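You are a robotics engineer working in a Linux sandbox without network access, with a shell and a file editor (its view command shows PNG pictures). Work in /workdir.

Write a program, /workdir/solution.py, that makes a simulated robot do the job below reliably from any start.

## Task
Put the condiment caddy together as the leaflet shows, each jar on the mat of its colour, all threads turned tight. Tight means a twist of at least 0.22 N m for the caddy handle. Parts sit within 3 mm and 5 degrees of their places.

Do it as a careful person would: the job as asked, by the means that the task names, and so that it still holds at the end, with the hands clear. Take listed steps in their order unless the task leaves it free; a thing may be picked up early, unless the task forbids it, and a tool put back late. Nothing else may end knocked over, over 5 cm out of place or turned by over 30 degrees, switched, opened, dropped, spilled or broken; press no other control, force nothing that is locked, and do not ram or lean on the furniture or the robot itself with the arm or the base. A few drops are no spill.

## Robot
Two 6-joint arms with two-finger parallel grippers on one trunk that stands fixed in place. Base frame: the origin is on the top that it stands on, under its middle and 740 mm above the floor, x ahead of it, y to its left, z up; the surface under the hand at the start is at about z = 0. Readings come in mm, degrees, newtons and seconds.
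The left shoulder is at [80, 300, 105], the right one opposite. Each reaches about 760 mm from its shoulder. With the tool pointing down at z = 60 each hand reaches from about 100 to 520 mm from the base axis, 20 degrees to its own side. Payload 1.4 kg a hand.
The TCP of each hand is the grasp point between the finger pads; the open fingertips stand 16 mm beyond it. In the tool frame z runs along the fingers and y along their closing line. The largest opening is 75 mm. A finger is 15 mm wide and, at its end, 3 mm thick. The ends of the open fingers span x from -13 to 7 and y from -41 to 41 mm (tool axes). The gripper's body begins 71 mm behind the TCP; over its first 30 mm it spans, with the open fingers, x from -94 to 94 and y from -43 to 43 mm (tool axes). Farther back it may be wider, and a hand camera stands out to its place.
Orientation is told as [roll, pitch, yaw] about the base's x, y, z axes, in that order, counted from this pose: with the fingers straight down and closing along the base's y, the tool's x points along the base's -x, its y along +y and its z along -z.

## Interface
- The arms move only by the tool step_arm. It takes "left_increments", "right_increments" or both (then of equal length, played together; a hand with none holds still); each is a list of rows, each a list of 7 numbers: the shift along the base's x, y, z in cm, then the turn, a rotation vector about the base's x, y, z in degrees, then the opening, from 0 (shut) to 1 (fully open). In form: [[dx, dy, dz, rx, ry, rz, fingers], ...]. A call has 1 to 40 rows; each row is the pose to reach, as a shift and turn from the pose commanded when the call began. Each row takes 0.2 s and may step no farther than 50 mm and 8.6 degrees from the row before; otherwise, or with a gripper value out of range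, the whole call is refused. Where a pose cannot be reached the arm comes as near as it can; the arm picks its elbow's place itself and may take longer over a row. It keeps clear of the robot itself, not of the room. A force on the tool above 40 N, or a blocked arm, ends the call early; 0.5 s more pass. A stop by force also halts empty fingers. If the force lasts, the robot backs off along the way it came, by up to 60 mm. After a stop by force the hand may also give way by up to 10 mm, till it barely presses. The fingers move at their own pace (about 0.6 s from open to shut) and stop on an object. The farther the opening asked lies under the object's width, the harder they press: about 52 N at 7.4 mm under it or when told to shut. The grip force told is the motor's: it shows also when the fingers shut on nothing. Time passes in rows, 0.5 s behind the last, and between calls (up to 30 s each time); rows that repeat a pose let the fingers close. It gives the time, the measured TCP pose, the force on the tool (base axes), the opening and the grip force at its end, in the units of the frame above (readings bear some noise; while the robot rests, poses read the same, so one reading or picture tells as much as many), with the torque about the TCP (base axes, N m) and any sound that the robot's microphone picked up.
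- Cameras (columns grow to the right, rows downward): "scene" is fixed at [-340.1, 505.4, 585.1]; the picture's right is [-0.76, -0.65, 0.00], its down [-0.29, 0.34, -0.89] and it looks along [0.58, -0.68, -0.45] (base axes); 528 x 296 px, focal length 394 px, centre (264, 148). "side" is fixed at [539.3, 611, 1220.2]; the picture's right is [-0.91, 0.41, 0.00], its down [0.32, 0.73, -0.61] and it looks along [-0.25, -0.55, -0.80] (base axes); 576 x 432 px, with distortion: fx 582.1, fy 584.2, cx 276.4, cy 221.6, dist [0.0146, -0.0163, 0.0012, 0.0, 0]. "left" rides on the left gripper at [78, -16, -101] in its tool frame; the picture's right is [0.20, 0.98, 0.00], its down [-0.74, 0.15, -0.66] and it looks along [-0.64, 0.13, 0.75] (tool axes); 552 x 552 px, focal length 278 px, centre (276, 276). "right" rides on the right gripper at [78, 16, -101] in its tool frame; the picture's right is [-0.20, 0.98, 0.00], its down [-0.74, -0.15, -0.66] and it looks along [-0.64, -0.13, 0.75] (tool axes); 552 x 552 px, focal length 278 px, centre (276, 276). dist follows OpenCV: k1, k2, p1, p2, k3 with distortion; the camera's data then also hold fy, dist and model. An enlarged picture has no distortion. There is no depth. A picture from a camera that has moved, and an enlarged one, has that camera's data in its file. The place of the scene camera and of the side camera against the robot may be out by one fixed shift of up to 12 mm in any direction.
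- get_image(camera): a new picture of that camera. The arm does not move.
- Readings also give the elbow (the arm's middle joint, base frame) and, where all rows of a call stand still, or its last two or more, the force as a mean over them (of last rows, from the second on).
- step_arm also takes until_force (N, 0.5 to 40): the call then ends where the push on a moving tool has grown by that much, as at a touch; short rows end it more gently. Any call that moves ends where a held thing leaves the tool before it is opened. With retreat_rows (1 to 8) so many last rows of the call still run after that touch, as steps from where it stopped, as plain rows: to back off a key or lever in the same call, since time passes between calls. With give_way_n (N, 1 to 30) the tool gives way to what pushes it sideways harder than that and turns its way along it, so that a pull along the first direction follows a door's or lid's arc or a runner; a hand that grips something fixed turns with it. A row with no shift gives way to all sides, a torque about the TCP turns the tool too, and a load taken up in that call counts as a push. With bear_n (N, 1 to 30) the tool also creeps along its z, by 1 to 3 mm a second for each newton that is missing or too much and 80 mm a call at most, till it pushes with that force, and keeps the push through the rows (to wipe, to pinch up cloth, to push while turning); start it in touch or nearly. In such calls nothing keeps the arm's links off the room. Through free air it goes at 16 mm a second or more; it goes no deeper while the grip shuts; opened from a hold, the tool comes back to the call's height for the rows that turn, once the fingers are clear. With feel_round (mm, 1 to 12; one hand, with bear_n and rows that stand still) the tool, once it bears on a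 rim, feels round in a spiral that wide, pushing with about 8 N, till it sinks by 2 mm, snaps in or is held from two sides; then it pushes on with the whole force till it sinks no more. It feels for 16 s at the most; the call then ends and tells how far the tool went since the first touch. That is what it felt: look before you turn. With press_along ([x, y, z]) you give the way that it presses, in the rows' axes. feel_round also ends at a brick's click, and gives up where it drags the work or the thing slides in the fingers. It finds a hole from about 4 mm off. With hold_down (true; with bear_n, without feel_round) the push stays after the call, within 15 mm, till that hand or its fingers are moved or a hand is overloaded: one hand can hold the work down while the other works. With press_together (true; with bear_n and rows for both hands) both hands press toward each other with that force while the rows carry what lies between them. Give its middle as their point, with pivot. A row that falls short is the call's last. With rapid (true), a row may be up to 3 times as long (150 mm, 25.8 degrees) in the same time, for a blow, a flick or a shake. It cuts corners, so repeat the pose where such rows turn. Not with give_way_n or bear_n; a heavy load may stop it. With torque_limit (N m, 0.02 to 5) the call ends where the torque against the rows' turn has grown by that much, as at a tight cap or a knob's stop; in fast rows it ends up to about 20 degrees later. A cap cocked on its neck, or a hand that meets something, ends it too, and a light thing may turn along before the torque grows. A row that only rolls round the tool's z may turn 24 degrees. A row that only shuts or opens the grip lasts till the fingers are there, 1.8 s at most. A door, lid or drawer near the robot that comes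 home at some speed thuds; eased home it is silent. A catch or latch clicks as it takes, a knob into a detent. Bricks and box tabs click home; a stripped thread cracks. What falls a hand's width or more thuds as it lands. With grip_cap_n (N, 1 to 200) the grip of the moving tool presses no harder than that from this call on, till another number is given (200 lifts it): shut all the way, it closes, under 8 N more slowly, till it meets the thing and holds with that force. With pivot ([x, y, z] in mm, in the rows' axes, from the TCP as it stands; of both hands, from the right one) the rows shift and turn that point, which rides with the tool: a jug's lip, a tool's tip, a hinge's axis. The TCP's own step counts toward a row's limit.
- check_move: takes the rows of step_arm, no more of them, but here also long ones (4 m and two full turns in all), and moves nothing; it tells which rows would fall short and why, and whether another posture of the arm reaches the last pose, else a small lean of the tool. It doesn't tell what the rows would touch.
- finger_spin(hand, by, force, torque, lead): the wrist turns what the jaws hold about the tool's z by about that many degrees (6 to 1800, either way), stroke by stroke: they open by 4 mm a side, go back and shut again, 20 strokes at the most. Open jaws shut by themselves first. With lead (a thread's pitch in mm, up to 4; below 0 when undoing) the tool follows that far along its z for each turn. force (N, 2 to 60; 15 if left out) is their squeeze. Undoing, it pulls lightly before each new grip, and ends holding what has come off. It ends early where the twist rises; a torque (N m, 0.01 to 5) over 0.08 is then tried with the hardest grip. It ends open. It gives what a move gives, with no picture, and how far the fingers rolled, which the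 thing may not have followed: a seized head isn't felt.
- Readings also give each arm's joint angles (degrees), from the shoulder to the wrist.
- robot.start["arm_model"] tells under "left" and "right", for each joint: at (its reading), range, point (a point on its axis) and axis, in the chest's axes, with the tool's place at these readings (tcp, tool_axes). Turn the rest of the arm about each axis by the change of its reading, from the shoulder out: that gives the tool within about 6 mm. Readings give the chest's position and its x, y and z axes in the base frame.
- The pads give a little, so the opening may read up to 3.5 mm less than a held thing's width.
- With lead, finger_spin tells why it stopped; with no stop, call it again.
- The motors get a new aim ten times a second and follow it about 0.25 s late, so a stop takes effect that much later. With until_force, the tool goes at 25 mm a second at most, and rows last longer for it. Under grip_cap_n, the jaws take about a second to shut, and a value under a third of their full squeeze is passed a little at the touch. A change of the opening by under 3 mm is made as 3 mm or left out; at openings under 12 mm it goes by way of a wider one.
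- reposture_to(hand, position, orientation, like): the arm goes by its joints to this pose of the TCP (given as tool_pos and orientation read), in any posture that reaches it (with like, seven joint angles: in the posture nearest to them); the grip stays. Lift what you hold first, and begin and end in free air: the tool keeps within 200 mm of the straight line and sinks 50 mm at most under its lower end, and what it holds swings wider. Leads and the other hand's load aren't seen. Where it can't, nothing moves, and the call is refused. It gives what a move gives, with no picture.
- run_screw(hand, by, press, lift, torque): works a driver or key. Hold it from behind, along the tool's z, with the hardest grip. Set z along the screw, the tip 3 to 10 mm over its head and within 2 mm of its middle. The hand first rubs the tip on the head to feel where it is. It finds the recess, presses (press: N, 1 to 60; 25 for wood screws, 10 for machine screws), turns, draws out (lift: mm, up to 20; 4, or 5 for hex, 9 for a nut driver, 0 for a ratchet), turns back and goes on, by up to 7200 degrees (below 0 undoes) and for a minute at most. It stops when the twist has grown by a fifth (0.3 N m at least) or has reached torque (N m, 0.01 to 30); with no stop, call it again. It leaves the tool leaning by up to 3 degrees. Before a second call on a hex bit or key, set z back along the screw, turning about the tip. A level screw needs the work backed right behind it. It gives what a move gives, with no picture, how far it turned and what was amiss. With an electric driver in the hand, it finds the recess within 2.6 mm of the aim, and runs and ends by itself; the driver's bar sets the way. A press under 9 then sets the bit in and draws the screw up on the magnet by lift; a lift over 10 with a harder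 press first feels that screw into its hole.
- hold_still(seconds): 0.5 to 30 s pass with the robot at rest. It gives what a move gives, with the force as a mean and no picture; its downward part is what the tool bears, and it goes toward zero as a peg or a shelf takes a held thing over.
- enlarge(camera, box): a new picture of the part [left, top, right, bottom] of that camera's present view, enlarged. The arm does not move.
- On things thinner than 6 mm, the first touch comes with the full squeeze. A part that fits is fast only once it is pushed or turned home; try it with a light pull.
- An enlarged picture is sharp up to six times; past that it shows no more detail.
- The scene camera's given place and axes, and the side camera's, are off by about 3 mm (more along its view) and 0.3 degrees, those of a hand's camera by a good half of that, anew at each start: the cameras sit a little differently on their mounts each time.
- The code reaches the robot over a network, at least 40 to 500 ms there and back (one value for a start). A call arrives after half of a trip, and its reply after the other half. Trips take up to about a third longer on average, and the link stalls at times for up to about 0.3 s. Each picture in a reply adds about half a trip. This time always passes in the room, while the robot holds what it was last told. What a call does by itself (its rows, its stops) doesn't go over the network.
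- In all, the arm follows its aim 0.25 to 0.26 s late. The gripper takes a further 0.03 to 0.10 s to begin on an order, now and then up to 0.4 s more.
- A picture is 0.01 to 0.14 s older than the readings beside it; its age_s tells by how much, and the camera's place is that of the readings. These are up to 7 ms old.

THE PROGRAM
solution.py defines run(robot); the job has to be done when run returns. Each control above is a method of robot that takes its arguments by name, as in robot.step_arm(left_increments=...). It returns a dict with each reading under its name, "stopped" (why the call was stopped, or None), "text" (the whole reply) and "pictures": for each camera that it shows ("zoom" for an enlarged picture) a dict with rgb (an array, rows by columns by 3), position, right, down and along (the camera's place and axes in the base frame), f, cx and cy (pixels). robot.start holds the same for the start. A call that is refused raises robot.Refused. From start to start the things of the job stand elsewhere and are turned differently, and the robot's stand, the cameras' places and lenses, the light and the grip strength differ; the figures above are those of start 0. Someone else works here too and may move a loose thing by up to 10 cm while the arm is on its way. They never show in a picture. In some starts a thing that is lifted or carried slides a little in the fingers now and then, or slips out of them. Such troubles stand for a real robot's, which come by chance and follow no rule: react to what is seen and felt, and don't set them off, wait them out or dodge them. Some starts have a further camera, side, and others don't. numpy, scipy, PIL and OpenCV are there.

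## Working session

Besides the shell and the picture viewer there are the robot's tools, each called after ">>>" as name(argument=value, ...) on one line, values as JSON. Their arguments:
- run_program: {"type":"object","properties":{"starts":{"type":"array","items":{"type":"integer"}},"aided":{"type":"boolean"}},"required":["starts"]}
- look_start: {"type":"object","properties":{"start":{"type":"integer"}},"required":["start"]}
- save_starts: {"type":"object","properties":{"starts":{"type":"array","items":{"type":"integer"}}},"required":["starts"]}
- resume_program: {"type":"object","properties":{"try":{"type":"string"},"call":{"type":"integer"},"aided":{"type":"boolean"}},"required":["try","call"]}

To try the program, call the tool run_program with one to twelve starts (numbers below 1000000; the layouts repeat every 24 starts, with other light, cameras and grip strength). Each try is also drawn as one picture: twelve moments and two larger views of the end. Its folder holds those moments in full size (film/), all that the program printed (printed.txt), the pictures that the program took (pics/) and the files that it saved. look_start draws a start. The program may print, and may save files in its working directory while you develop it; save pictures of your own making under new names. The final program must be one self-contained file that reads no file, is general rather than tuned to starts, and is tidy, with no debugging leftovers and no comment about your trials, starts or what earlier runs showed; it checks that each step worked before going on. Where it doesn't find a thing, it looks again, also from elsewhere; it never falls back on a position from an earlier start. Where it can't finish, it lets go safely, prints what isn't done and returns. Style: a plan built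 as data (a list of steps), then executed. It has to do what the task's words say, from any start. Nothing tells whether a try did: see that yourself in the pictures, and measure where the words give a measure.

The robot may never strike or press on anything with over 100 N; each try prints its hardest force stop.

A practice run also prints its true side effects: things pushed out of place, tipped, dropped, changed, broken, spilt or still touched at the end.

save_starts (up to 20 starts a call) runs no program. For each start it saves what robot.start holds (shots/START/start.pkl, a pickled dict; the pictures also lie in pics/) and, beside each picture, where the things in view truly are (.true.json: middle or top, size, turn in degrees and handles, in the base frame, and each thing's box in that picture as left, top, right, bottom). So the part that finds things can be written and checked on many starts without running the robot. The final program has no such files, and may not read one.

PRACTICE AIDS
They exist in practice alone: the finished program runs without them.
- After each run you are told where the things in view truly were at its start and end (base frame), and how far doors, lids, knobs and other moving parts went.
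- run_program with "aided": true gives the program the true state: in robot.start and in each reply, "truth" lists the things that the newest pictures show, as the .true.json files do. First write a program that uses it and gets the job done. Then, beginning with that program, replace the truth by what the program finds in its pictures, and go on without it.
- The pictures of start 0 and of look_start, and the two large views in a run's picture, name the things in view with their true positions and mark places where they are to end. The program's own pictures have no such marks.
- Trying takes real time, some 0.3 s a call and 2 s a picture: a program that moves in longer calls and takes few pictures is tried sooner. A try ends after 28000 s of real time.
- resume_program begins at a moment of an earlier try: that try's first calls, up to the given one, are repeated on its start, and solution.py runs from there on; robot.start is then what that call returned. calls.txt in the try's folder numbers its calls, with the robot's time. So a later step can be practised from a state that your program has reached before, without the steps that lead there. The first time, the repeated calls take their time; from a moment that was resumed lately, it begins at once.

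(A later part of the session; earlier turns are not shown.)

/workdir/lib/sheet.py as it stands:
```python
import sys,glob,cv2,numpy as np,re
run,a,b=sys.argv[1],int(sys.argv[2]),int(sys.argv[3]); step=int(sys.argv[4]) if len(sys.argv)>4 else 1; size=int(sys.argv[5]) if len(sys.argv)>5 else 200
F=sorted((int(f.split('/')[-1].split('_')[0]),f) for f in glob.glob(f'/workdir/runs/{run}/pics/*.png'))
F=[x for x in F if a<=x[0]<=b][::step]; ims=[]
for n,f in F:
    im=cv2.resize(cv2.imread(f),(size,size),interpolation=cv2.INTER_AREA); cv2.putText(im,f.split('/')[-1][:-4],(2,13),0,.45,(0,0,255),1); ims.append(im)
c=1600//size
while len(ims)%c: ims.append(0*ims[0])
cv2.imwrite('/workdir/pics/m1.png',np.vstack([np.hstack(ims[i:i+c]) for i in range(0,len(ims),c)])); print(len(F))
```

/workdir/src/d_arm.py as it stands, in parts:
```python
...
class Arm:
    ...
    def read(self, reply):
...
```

View /workdir/pics/m1.png

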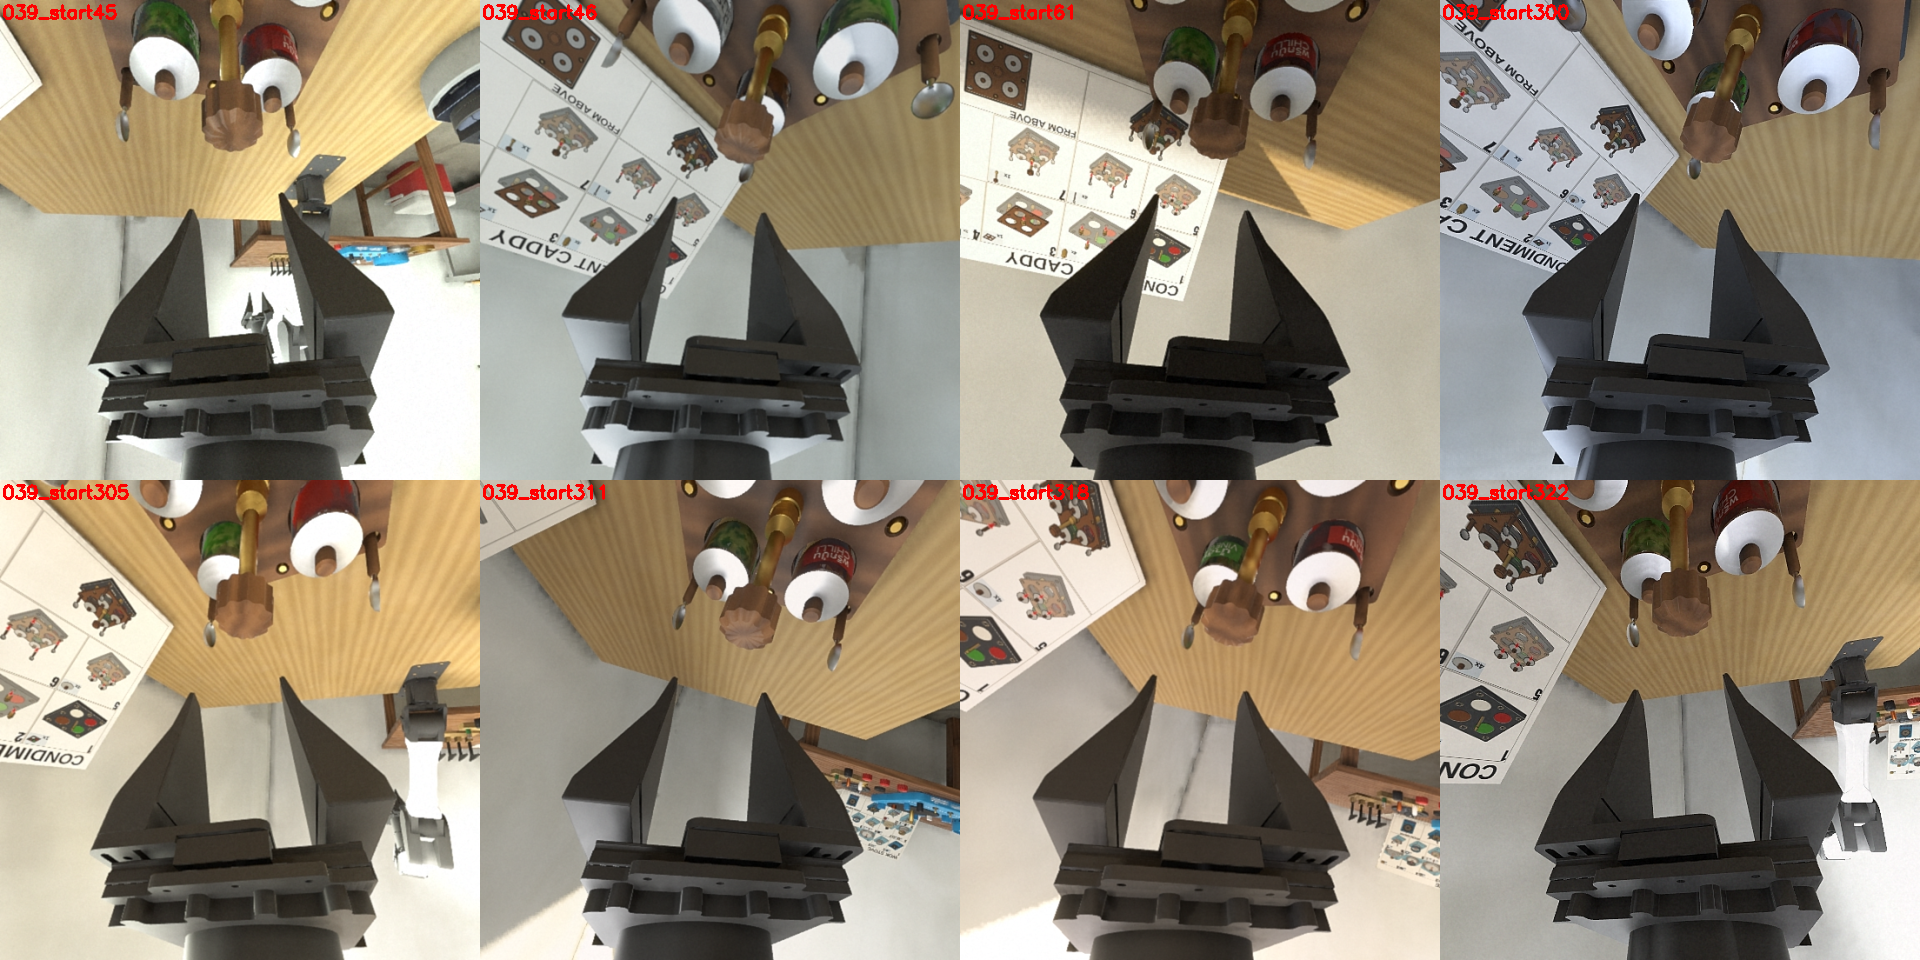

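```bash
cd /workdir && cat > lib/score39.py <<'E'
import re,sys,numpy as np
txt=open(sys.argv[1]).read().strip().split('\n')
seats={'ring plate':[(0,0,59.5)],'brass pillar':[(82,0,35),(-82,0,35),(0,82,35),(0,-82,35)],'condiment spoon':[(a,b,72) for a in(82,-82) for b in(82,-82)],
'jar lid':[(a,b,100) for a in(44,-44) for b in(44,-44)],'chilli flake jar':[(-44,-44,57)],'sugar jar':[(44,-44,57)],'fish sauce jar':[(44,44,57)],'chilli vinegar jar':[(-44,44,57)]}
for line in txt:
    name,rest=line.split(':',1)
    T=[(n.strip(),np.array(eval(p)),float(a)) for n,p,a in re.findall(r'([a-z ]+) middle (\[[^\]]*\]), turned (-?[\d.]+)',rest)]
    b=[t for t in T if t[0]=='caddy base'][0]; c,s=np.cos(np.radians(b[2])),np.sin(np.radians(b[2]))
    worst=0;yaws=[]
    for n,p,a in T:
        if n=='caddy base': continue
        d=p-b[1]; l=np.array([c*d[0]+s*d[1],-s*d[0]+c*d[1],p[2]])
        worst=max(worst,min(np.linalg.norm(l-np.array(q)) for q in seats[n]))
        if n=='condiment spoon': yaws.append(round((a-b[2]+180)%360-180))
    print(name,'worst mm %.1f'%worst,'spoon yaws',yaws)
E
cat > /tmp/e39.txt <<'E'
45: caddy base middle [315.0, -45.0, 42.0], turned -90.0 degrees; ring plate middle [314.0, -45.0, 59.0], turned -180.0 degrees; brass pillar middle [314.0, 38.0, 35.0], turned -165.0 degrees; condiment spoon middle [397.0, -128.0, 72.0], turned -90.0 degrees; chilli flake jar middle [269.0, -2.0, 57.0], turned -42.0 degrees; jar lid middle [357.0, -89.0, 100.0], turned 7.0 degrees; brass pillar middle [396.0, -44.0, 35.0], turned 71.0 degrees; condiment spoon middle [233.0, -128.0, 72.0], turned -89.0 degrees; sugar jar middle [270.0, -90.0, 57.0], turned 137.0 degrees; jar lid middle [269.0, -91.0, 100.0], turned -90.0 degrees; brass pillar middle [315.0, -127.0, 35.0],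 turned -67.0 degrees; condiment spoon middle [396.0, 38.0, 72.0], turned -83.0 degrees; fish sauce jar middle [358.0, -89.0, 57.0], turned 101.0 degrees; jar lid middle [269.0, -3.0, 100.0], turned -40.0 degrees; brass pillar middle [233.0, -45.0, 35.0], turned -59.0 degrees; condiment spoon middle [232.0, 36.0, 72.0], turned -93.0 degrees
46: caddy base middle [335.0, 86.0, 42.0], turned 1.0 degrees; ring plate middle [334.0, 86.0, 59.0], turned 90.0 degrees; brass pillar middle [334.0, 167.0, 35.0], turned -68.0 degrees; condiment spoon middle [416.0, 169.0, 72.0], turned -1.0 degrees; chilli flake jar middle [290.0, 41.0, 57.0], turned -165.0 degrees; jar lid middle [378.0, 41.0, 100.0], turned -31.0 degrees; brass pillar middle [336.0, 3.0, 35.0], turned -161.0 degrees; condiment spoon middle [252.0, 167.0, 72.0], turned -2.0 degrees; sugar jar middle [378.0, 42.0, 57.0], turned -93.0 degrees; jar lid middle [290.0, 129.0, 100.0], turned -178.0 degrees; brass pillar middle [417.0, 86.0, 35.0], turned -78.0 degrees; condiment spoon middle [254.0, 3.0, 72.0], turned 1.0 degrees; fish sauce jar middle [377.0, 130.0, 57.0], turned -143.0 degrees; jar lid middle [377.0, 129.0, 100.0], turned 101.0 degrees; brass pillar middle [254.0, 84.0, 35.0], turned 46.0 degrees; condiment spoon middle [418.0, 5.0, 72.0], turned 1.0 degrees
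61: caddy base middle [347.0, -8.0, 42.0], turned -161.0 degrees; ring plate middle [346.0, -8.0, 59.0], turned -71.0 degrees; brass pillar middle [425.0, 18.0, 35.0], turned 149.0 degrees; condiment spoon middle [296.0, -112.0, 72.0], turned -162.0 degrees; chilli flake jar middle [373.0, 48.0, 57.0], turned -68.0 degrees; jar lid middle [318.0, -65.0, 100.0], turned -105.0 degrees; brass pillar middle [269.0, -33.0, 35.0], turned -69.0 degrees; condiment spoon middle [398.0, 96.0, 72.0], turned -162.0 degrees; sugar jar middle [291.0, 20.0, 57.0], turned 177.0 degrees; jar lid middle [373.0, 46.0, 100.0], turned -90.0 degrees; brass pillar middle [321.0, 70.0, 35.0], turned 67.0 degrees; condiment spoon middle [450.0, -59.0, 72.0], turned -159.0 degrees; fish sauce jar middle [318.0, -65.0, 57.0], turned 129.0 degrees; jar lid middle [290.0, 19.0, 100.0], turned 77.0 degrees; brass pillar middle [374.0, -86.0, 35.0], turned 31.0 degrees; condiment spoon middle [243.0, 45.0, 72.0], turned -160.0 degrees
300: caddy base middle [315.0, 155.0, 42.0], turned -90.0 degrees; ring plate middle [315.0, 156.0, 59.0], turned -90.0 degrees; brass pillar middle [315.0, 73.0, 35.0], turned 52.0 degrees; condiment spoon middle [398.0, 73.0, 72.0], turned -91.0 degrees; chilli flake jar middle [269.0, 200.0, 57.0], turned 56.0 degrees; jar lid middle [359.0, 112.0, 100.0], turned 150.0 degrees; brass pillar middle [234.0, 156.0, 35.0], turned 99.0 degrees; condiment spoon middle [396.0, 237.0, 72.0], turned -88.0 degrees; sugar jar middle [270.0, 112.0, 57.0], turned 3.0 degrees; jar lid middle [270.0, 199.0, 100.0], turned 154.0 degrees; brass pillar middle [397.0, 155.0, 35.0], turned -138.0 degrees; condiment spoon middle [232.0, 236.0, 72.0], turned -89.0 degrees; fish sauce jar middle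 [359.0, 113.0, 57.0], turned 75.0 degrees; jar lid middle [358.0, 199.0, 100.0], turned 159.0 degrees; brass pillar middle [316.0, 237.0, 35.0], turned 24.0 degrees; condiment spoon middle [234.0, 72.0, 72.0], turned -90.0 degrees
305: caddy base middle [291.0, -263.0, 42.0], turned -89.0 degrees; ring plate middle [291.0, -264.0, 59.0], turned -178.0 degrees; brass pillar middle [288.0, -181.0, 35.0], turned -65.0 degrees; condiment spoon middle [376.0, -343.0, 72.0], turned -89.0 degrees; chilli flake jar middle [245.0, -221.0, 57.0], turned -173.0 degrees; jar lid middle [333.0, -219.0, 100.0], turned -123.0 degrees; brass pillar middle [293.0, -345.0, 35.0], turned -134.0 degrees; condiment spoon middle [212.0, -347.0, 72.0], turned -87.0 degrees; sugar jar middle [247.0, -309.0, 57.0], turned -142.0 degrees; jar lid middle [336.0, -308.0, 100.0], turned -105.0 degrees; brass pillar middle [209.0, -265.0, 35.0], turned -96.0 degrees; condiment spoon middle [371.0, -178.0, 72.0], turned -88.0 degrees; fish sauce jar middle [335.0, -307.0, 57.0], turned -35.0 degrees; jar lid middle [248.0, -308.0, 100.0], turned 20.0 degrees; brass pillar middle [373.0, -261.0, 35.0], turned 7.0 degrees; condiment spoon middle [208.0, -184.0, 72.0], turned -87.0 degrees
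311: caddy base middle [288.0, 347.0, 42.0], turned -88.0 degrees; ring plate middle [288.0, 347.0, 59.0], turned -178.0 degrees; brass pillar middle [291.0, 266.0, 35.0], turned 43.0 degrees; chilli flake jar middle [242.0, 389.0, 57.0], turned -1.0 degrees; jar lid middle [245.0, 302.0, 100.0], turned 8.0 degrees; brass pillar middle [206.0, 345.0, 35.0], turned 148.0 degrees; condiment spoon middle [372.0, 268.0, 72.0], turned -90.0 degrees; sugar jar middle [245.0, 302.0, 57.0], turned 18.0 degrees; jar lid middle [243.0, 389.0, 100.0], turned 51.0 degrees; brass pillar middle [285.0, 429.0, 35.0], turned -123.0 degrees; condiment spoon middle [204.0, 427.0, 72.0], turned -89.0 degrees; fish sauce jar middle [333.0, 304.0, 57.0], turned 145.0 degrees; jar lid middle [333.0, 304.0, 100.0], turned 66.0 degrees; brass pillar middle [371.0, 350.0, 35.0], turned -115.0 degrees; condiment spoon middle [368.0, 431.0, 72.0], turned -90.0 degrees; chilli vinegar jar middle [330.0, 392.0, 57.0], turned -138.0 degrees
318: caddy base middle [330.0, 273.0, 42.0], turned -82.0 degrees; ring plate middle [330.0, 273.0, 59.0], turned 98.0 degrees; brass pillar middle [341.0, 192.0, 35.0], turned 21.0 degrees; condiment spoon middle [260.0, 181.0, 72.0], turned -83.0 degrees; chilli flake jar middle [279.0, 311.0, 57.0], turned -46.0 degrees; jar lid middle [291.0, 224.0, 100.0], turned -118.0 degrees; brass pillar middle [248.0, 262.0, 35.0], turned 53.0 degrees; condiment spoon middle [423.0, 203.0, 72.0], turned -82.0 degrees; sugar jar middle [291.0, 223.0, 57.0], turned 88.0 degrees; jar lid middle [367.0, 323.0, 100.0], turned -31.0 degrees; brass pillar middle [411.0, 283.0, 35.0], turned 11.0 degrees; condiment spoon middle [401.0, 365.0, 72.0], turned -82.0 degrees; fish sauce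 jar middle [378.0, 235.0, 57.0], turned -92.0 degrees; jar lid middle [280.0, 310.0, 100.0], turned -127.0 degrees; brass pillar middle [320.0, 354.0, 35.0], turned 137.0 degrees; condiment spoon middle [238.0, 344.0, 72.0], turned -81.0 degrees
322: caddy base middle [342.0, -190.0, 42.0], turned -86.0 degrees; ring plate middle [341.0, -190.0, 59.0], turned -176.0 degrees; brass pillar middle [347.0, -271.0, 35.0], turned -12.0 degrees; condiment spoon middle [428.0, -267.0, 72.0], turned -85.0 degrees; chilli flake jar middle [293.0, -150.0, 57.0], turned 47.0 degrees; jar lid middle [299.0, -239.0, 100.0], turned 33.0 degrees; brass pillar middle [423.0, -184.0, 35.0], turned 134.0 degrees; condiment spoon middle [418.0, -103.0, 72.0], turned -85.0 degrees; sugar jar middle [300.0, -238.0, 57.0], turned 41.0 degrees; jar lid middle [294.0, -150.0, 100.0], turned 136.0 degrees; brass pillar middle [336.0, -108.0, 35.0], turned -93.0 degrees; condiment spoon middle [266.0, -277.0, 72.0], turned -86.0 degrees; fish sauce jar middle [388.0, -232.0, 57.0], turned 151.0 degrees; jar lid middle [387.0, -233.0, 100.0], turned 56.0 degrees; brass pillar middle [260.0, -195.0, 35.0], turned 97.0 degrees; condiment spoon middle [255.0, -114.0, 72.0], turned -86.0 degrees
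E
python3 lib/score39.py /tmp/e39.txt; python3 lib/sheet.py 039_start45 560 760 1 200; grep -n "CORNER_SOCKETS =" src/*.py; cat runs/039_start45/printed.txt
```

```text
45 worst mm 2.8 spoon yaws [0, 1, 7, -3]
46 worst mm 2.5 spoon yaws [-2, -3, 0, 0]
61 worst mm 2.3 spoon yaws [-1, -1, 2, 1]
300 worst mm 2.2 spoon yaws [-1, 2, 1, 0]
305 worst mm 1.8 spoon yaws [0, 2, 1, 2]
311 worst mm 1.2 spoon yaws [-2, -1, -2]
318 worst mm 1.8 spoon yaws [-1, 0, 0, 1]
322 worst mm 3.0 spoon yaws [1, 1, 0, 0]
48
src/b_things.py:13:CORNER_SOCKETS = [(82, 82), (82, -82), (-82, 82), (-82, -82)]
spoon 3: the right arm has been held back; looking again
handle: the handle does not go in; looking again
handle: the handle does not go in; looking again
The caddy is put together.
```

View /workdir/pics/m1.png

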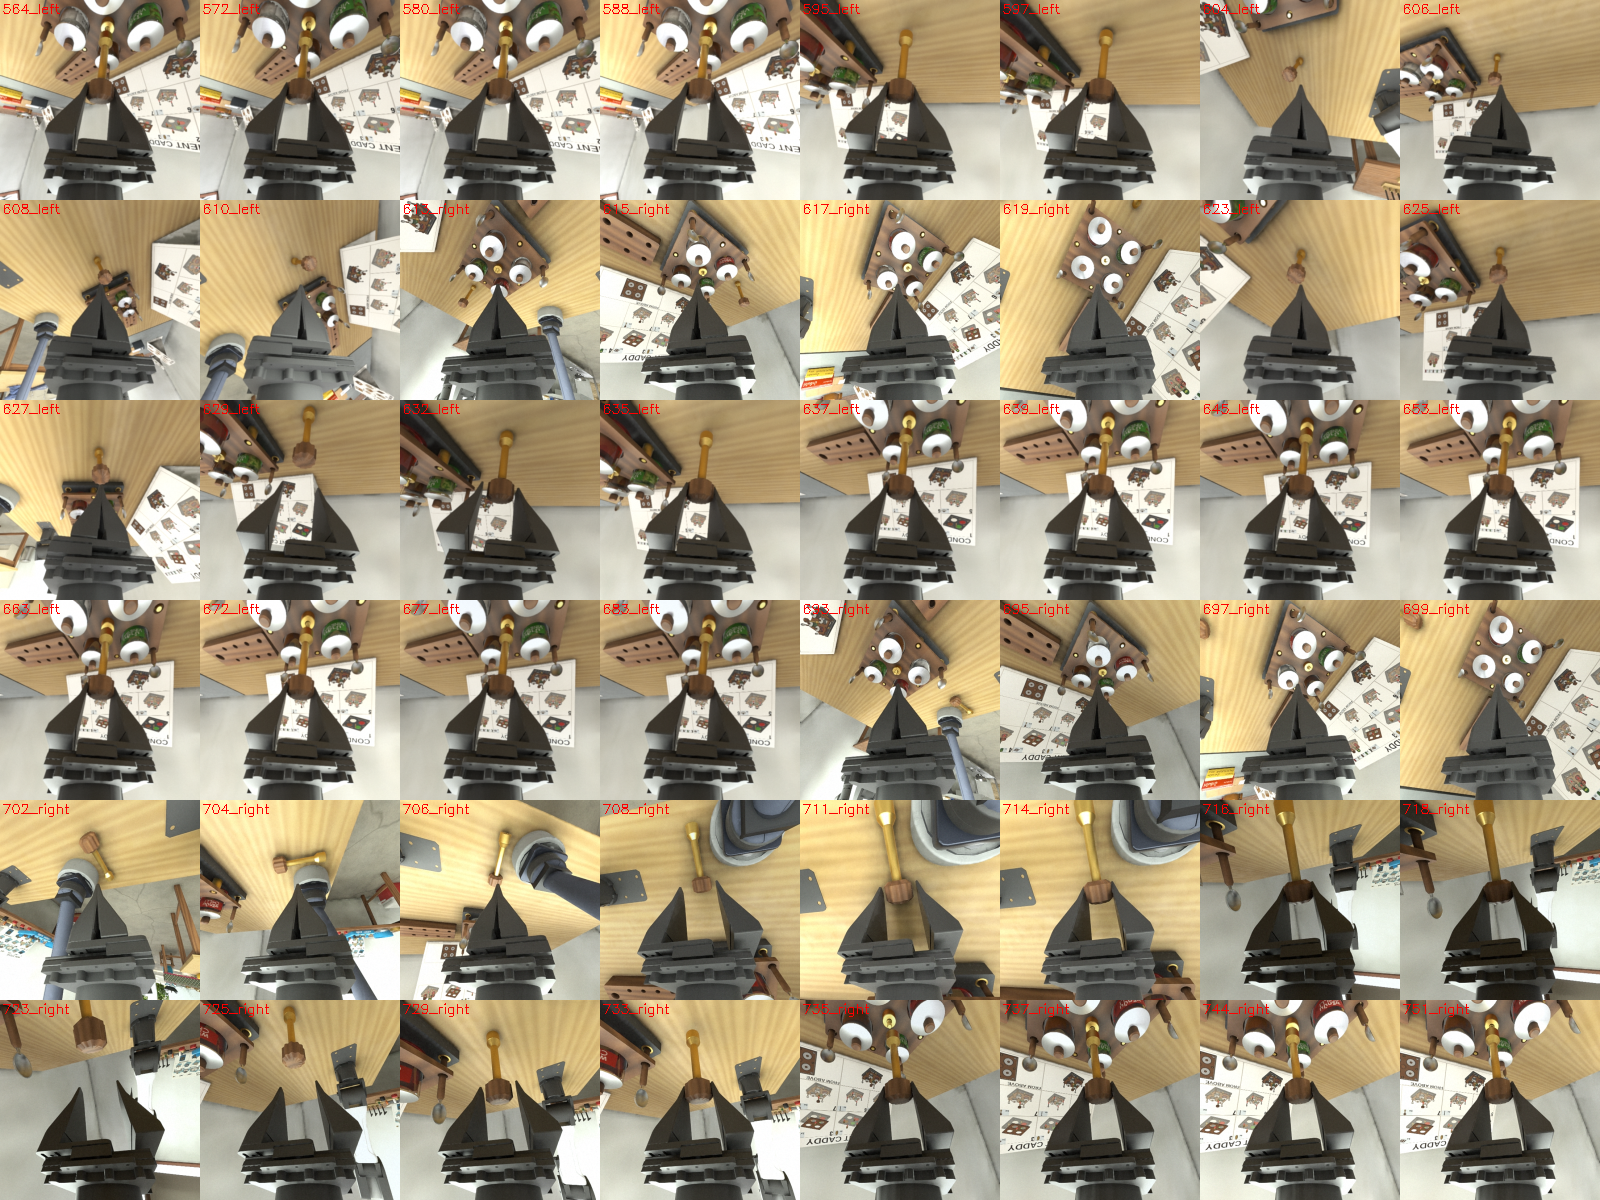

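```bash
cd /workdir && cat src/d_arm.py
```

```text
# ---------------------------------------------------------------- one arm with its camera

FRICTION_LAG = np.array([0.2, 0.2, 0.26, 0.26, 0.14, 0.14])
GENTLE, BEARING = 12.0, 5.0
SHORT, STICKING = 3.5, 8.0
EMPTY = 2.5


class Arm:
    """Poses that go in and out are true ones; joints are as the motors read them."""

    def __init__(self, robot, name):
        self.robot, self.name, self.side = robot, name, SIDES[name]
        self.errors = ERROR_MEAN.copy()
        self.drag = np.zeros(6)
        self.load = None
        self.hold = np.eye(4)
        self.failures = []
        self.read(robot.start)
        self.opening = self.width

    def read(self, reply):
        roll, pitch, yaw = reply[self.name + "_orientation"]
        self.reading = (shift(reply[self.name + "_tool_pos"]) @ turn(Z, yaw) @ turn(Y, pitch) @ turn(X, roll)
                        @ FINGERS_DOWN)
        self.q = backward(self.side, self.reading)
        self.width = reply[self.name + "_grip_width"]
        self.force = np.array(reply[self.name + "_contact_force"])
        self.fell_short = "out of reach" in reply["text"]
        if self.load:
            self.load.pose = self.tool @ self.hold

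    def tool_at(self, q):
        return true_tool(self.side, self.errors, q)

    @property
    def tool(self):
        return self.tool_at(self.q)

    def solve(self, T, margin=1.0):
        """Joints that bring the tool to a pose, or None if they are not within their ranges."""
        q = backward(self.side, inverse(foot_error(self.side, self.errors)) @ T)
        q = q - joint_errors(self.errors, q)
        return q if slack(q) > margin else None

    def solve_leaning(self, T, most=30, margin=2.0, elbow=0.0):
        """Like solve, but the fingers may lean away from the arm's foot, which lets the hand go higher."""
        away = heading(T[:3, 3] - T[:3, :3] @ WRIST_TO_TCP - arm_root(self.side))
        leaning = np.r_[0, 0, 0, -turn(Z, away)[:3, 1]]
        for extra in range(0, most + 1, 2):
            q = self.solve(stepped(T, extra * leaning), margin)
            if q is not None and q[2] > elbow:
                return q
        return None

    def play(self, joints, openings=None, **options):
        """Run through postures, one a row.  Returns whether a stop that was asked for has ended that early."""
        openings = [self.opening] * len(joints) if openings is None else openings
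        origin, drag, aims = self.reading, self.drag, []
        for before, q in zip([self.q, *joints], joints):
            drag = np.clip(drag + 0.7 * (q - before), -FRICTION_LAG, FRICTION_LAG)
            aims.append(q + drag - self.drag)
        self.drag = drag
        for first in range(0, len(joints), 40):
            poses = [forward(self.side, q) for q in aims[first:first + 40]]
            rows = [[*(step_between(origin, T) * [0.1, 0.1, 0.1, 1, 1, 1]).tolist(), float(opening) / FULL_OPENING]
                    for T, opening in zip(poses, openings[first:])]
            try:
                reply = self.robot.step_arm(**{self.name + "_increments": rows}, **options)
            except self.robot.Refused as refusal:
                raise Trouble(f"the {self.name} arm refused a move: {refusal}")
            self.read(reply)
            self.opening = rows[-1][6] * FULL_OPENING
            if reply["stopped"] and options:
                return True
            if reply["stopped"]:
                raise Trouble(f"the {self.name} arm was stopped: {reply['stopped']}")
            if self.fell_short:
                break
            origin = poses[-1]
        return False

    def sweep(self, postures, pace=40.0, **options):
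        """Go through postures, easing in and out, at up to pace mm a row."""
        way = np.array([self.q, *postures])
        fine = np.concatenate([way[:1]] + [np.linspace(a, b, 9)[1:] for a, b in zip(way, way[1:])])
        poses = [forward(self.side, q) for q in fine]
        steps = np.array([step_between(A, B) for A, B in zip(poses, poses[1:])])
        rows = np.maximum(np.linalg.norm(steps[:, :3], axis=1) / pace, np.linalg.norm(steps[:, 3:], axis=1) / 7.5)
        rows = np.r_[0, np.cumsum(rows + 1e-6)]
        k = np.arange(1, math.ceil(rows[-1]) + 3)
        marks = np.cumsum(np.minimum(np.minimum(k, k[::-1]), 3))
        marks = marks * rows[-1] / marks[-1]
        return self.play(np.array([np.interp(marks, rows, joint) for joint in fine.T]).T, **options)

    def through(self, poses):
        """The postures for some poses, leaning a little where there is no other way."""
        postures = [self.solve_leaning(T, 8, 0.3) for T in poses]
        if any(q is None for q in postures):
            raise Trouble(f"the {self.name} arm cannot reach a pose on its way")
        return postures

    def slide(self, goal, pace=12.0, **options):
        return self.sweep(self.through(line(self.tool, goal, 4)), pace, **options)

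    def held_down(self):
        """Try the thing in the hand with a light pull."""
        height = self.tool[2, 3]
        self.slide(raised(self.tool, 12), 4)
        return self.tool[2, 3] < height + 3

    def glide(self, poses):
        """Go through those of some poses that can be reached, leaning where need be."""
        postures = [q for q in map(self.solve_leaning, poses) if q is not None]
        if postures:
            self.sweep(postures, 15)

    def rise(self, height, opening=None):
        """Go up, after opening if asked to; once more if way was lost because the hand had been pressing down."""
        top = self.tool[2, 3] + height
        if opening:
            self.grip(opening)
        for _ in range(2):
            if self.tool[2, 3] < top - height / 4:
                self.glide([raised(self.tool, part) for part in np.linspace(0, top - self.tool[2, 3], 5)[1:]])

    def lower(self, goal, press=0.0):
        """Go down to a pose, and aim `press` below it.  Returns how far short of the pose the tool stays."""
        for _ in range(2):
            touched = self.slide(raised(goal, -press), 5, until_force=GENTLE)
            short = self.tool[2, 3] - goal[2, 3]
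            if touched or self.force[2] > BEARING or not SHORT < short < STICKING:
                break
        return short

    def settle(self, goal, within=0.7):
        """Correct what the joints' friction leaves over, but do not keep pushing down on something in the way."""
        before = math.inf
        for _ in range(4):
            miss = step_between(self.tool, goal)[:3]
            if np.linalg.norm(miss * [1, 1, 0.4]) < within or -miss[2] > max(0.8 * before, STICKING):
                return
            before = abs(miss[2])
            self.play(self.through([goal]) * 2)

    def grip(self, opening):
        self.play([self.q] * 2, [min(opening, FULL_OPENING)] * 2)
        self.drag = self.drag / 2

    def look(self):
        return View(self, self.robot.get_image(camera=self.name)["pictures"][self.name])
```

```bash
cd /workdir && python3 - <<'E'
import glob,cv2,numpy as np
F=sorted((int(f.split('/')[-1].split('_')[0]),f) for f in glob.glob('runs/039_start45/pics/*.png'))
F=[x for x in F if 530<=x[0]<=590 or 637<=x[0]<=690 or 735<=x[0]<=752]
ims=[]
for n,f in F:
    im=cv2.imread(f)[0:200,190:370]; im=cv2.resize(im,None,fx=1.5,fy=1.5,interpolation=cv2.INTER_CUBIC); cv2.putText(im,f.split('/')[-1][:-4],(2,13),0,.45,(0,0,255),1); ims.append(im)
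while len(ims)%7: ims.append(0*ims[0])
cv2.imwrite('pics/m1.png',np.vstack([np.hstack(ims[i:i+7]) for i in range(0,len(ims),7)]))
E
sed -n 575,645p runs/039_start45/calls.txt | awk '{printf "%s %s %s | ", $1,$2,substr($4,1,3)}'; cat lib/frompics.py; cat runs/039_start45/pics/683_left.json | head -c 900
```

```text
575 1265.9 get | 576 1278.3 ste | 577 1278.5 get | 578 1280.6 ste | 579 1283.0 ste | 580 1283.2 get | 581 1284.8 ste | 582 1286.8 ste | 583 1287.0 get | 584 1291.0 ste | 585 1291.3 get | 586 1293.3 ste | 587 1293.6 get | 588 1295.8 ste | 589 1297.6 ste | 590 1299.1 ste | 591 1300.7 ste | 592 1301.9 ste | 593 1302.1 get | 594 1304.0 ste | 595 1305.2 ste | 596 1307.0 ste | 597 1308.5 ste | 598 1310.3 ste | 599 1311.5 ste | 600 1312.6 ste | 601 1312.9 get | 602 1314.8 ste | 603 1316.0 ste | 604 1317.2 ste | 605 1319.0 ste | 606 1320.5 ste | 607 1322.3 ste | 608 1323.5 ste | 609 1324.6 ste | 610 1324.9 get | 611 1327.0 ste | 612 1328.2 ste | 613 1329.3 ste | 614 1331.1 ste | 615 1332.7 ste | 616 1334.5 ste | 617 1335.6 ste | 618 1336.8 ste | 619 1337.1 get | 620 1339.1 ste | 621 1341.2 ste | 622 1342.7 ste | 623 1343.9 ste | 624 1344.2 get | 625 1346.3 ste | 626 1348.0 ste | 627 1349.7 ste | 628 1351.5 ste | 629 1352.6 ste | 630 1352.9 get | 631 1354.7 ste | 632 1356.0 ste | 633 1357.8 ste | 634 1359.3 ste | 635 1361.3 ste | 636 1362.7 ste | 637 1364.4 ste | 638 1370.6 ste | 639 1378.0 ste | 640 1378.2 get | 641 1382.2 ste | 642 1382.5 get | 643 1386.6 ste | 644 1386.9 get | 645 1388.9 ste | from offplan import *
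st0=pickle.load(open('/workdir/shots/0/start.pkl','rb'))
MOUNT={'left':nudge(np.array([77.2,-16.5,-101.7,-34.35,-27.95,74.7])),'right':nudge(np.array([78.1,16.4,-101.2,-29.5,-36.3,96.85]))}
def pic_views(run,arms,a=1,b=10**9,width=0):
    F=sorted((int(f.split('/')[-1].split('_')[0]),f) for f in glob.glob(f'/workdir/runs/{run}/pics/*.png')); V=[]
    for n,f in F:
        if a<=n<=b:
            name=f[:-4].split('_')[-1]; d=json.load(open(f[:-4]+'.json')); d['rgb']=cv2.imread(f)[:,:,::-1]; arm=arms[name=='right']
            u,_,vt=np.linalg.svd(np.array([d['right'],d['down'],d['along']]).T); g=shift(d['position']); g[:3,:3]=u@vt
            arm.reading=g@inverse(MOUNT[name]); arm.q=backward(arm.side,arm.reading); arm.width=width
            v=View(arm,d); v.n=n; v.tool=arm.tool; V.append(v)
    return V
def state(run):
    import os
    f=f'/workdir/cases/state_{run}.st'; j=Job(Fake(st0))
    if not os.path.exists(f):
        V=pic_views(run,j.arms,1,90)[:32]
        recs=[base_record(v,r) for v in V[:20] for r in [base_in(v)] if r]; B=calibrate(j.arms,recs)
        for v in V: v.camera=v.camera_with(v.arm.errors)
        recs+=[base_record(v,r) for v in V[20:] for r in [base_in(v,B)] if r]; B=calibrate(j.arms,recs)
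        for v in V: v.camera=v.camera_with(v.arm.errors)
        j.things=[Thing(BASE,B)]; j.caddy=list(j.things); A=j.add_missing(V,STOCK); print(run,[(t.kind.name[:5],round(m,2)) for m,t,_ in A],flush=True)
        pickle.dump(([a.errors for a in j.arms],[(t.kind.name,t.pose) for t in j.things]),open(f,'wb'))
    E,T=pickle.load(open(f,'rb')); j=job_from(st0,T)
    for a,e in zip(j.arms,E): a.errors=e
    return j
if __name__=='__main__':
    for s in sys.argv[1:]:
        j=state(f'034_start{s}'); print(s,[(t.kind.name[:5],t.middle()[:2].round().tolist()) for t in j.things]); dry(j)
{"position": [204.7, -0.4, 254.8], "right": [0.3202, 0.9415, -0.1046], "down": [0.374, -0.0242, 0.9271], "along": [0.8704, -0.3359, -0.3598], "f": 277.9, "cx": 276.0, "cy": 276.0, "age_s": 0.045}
```

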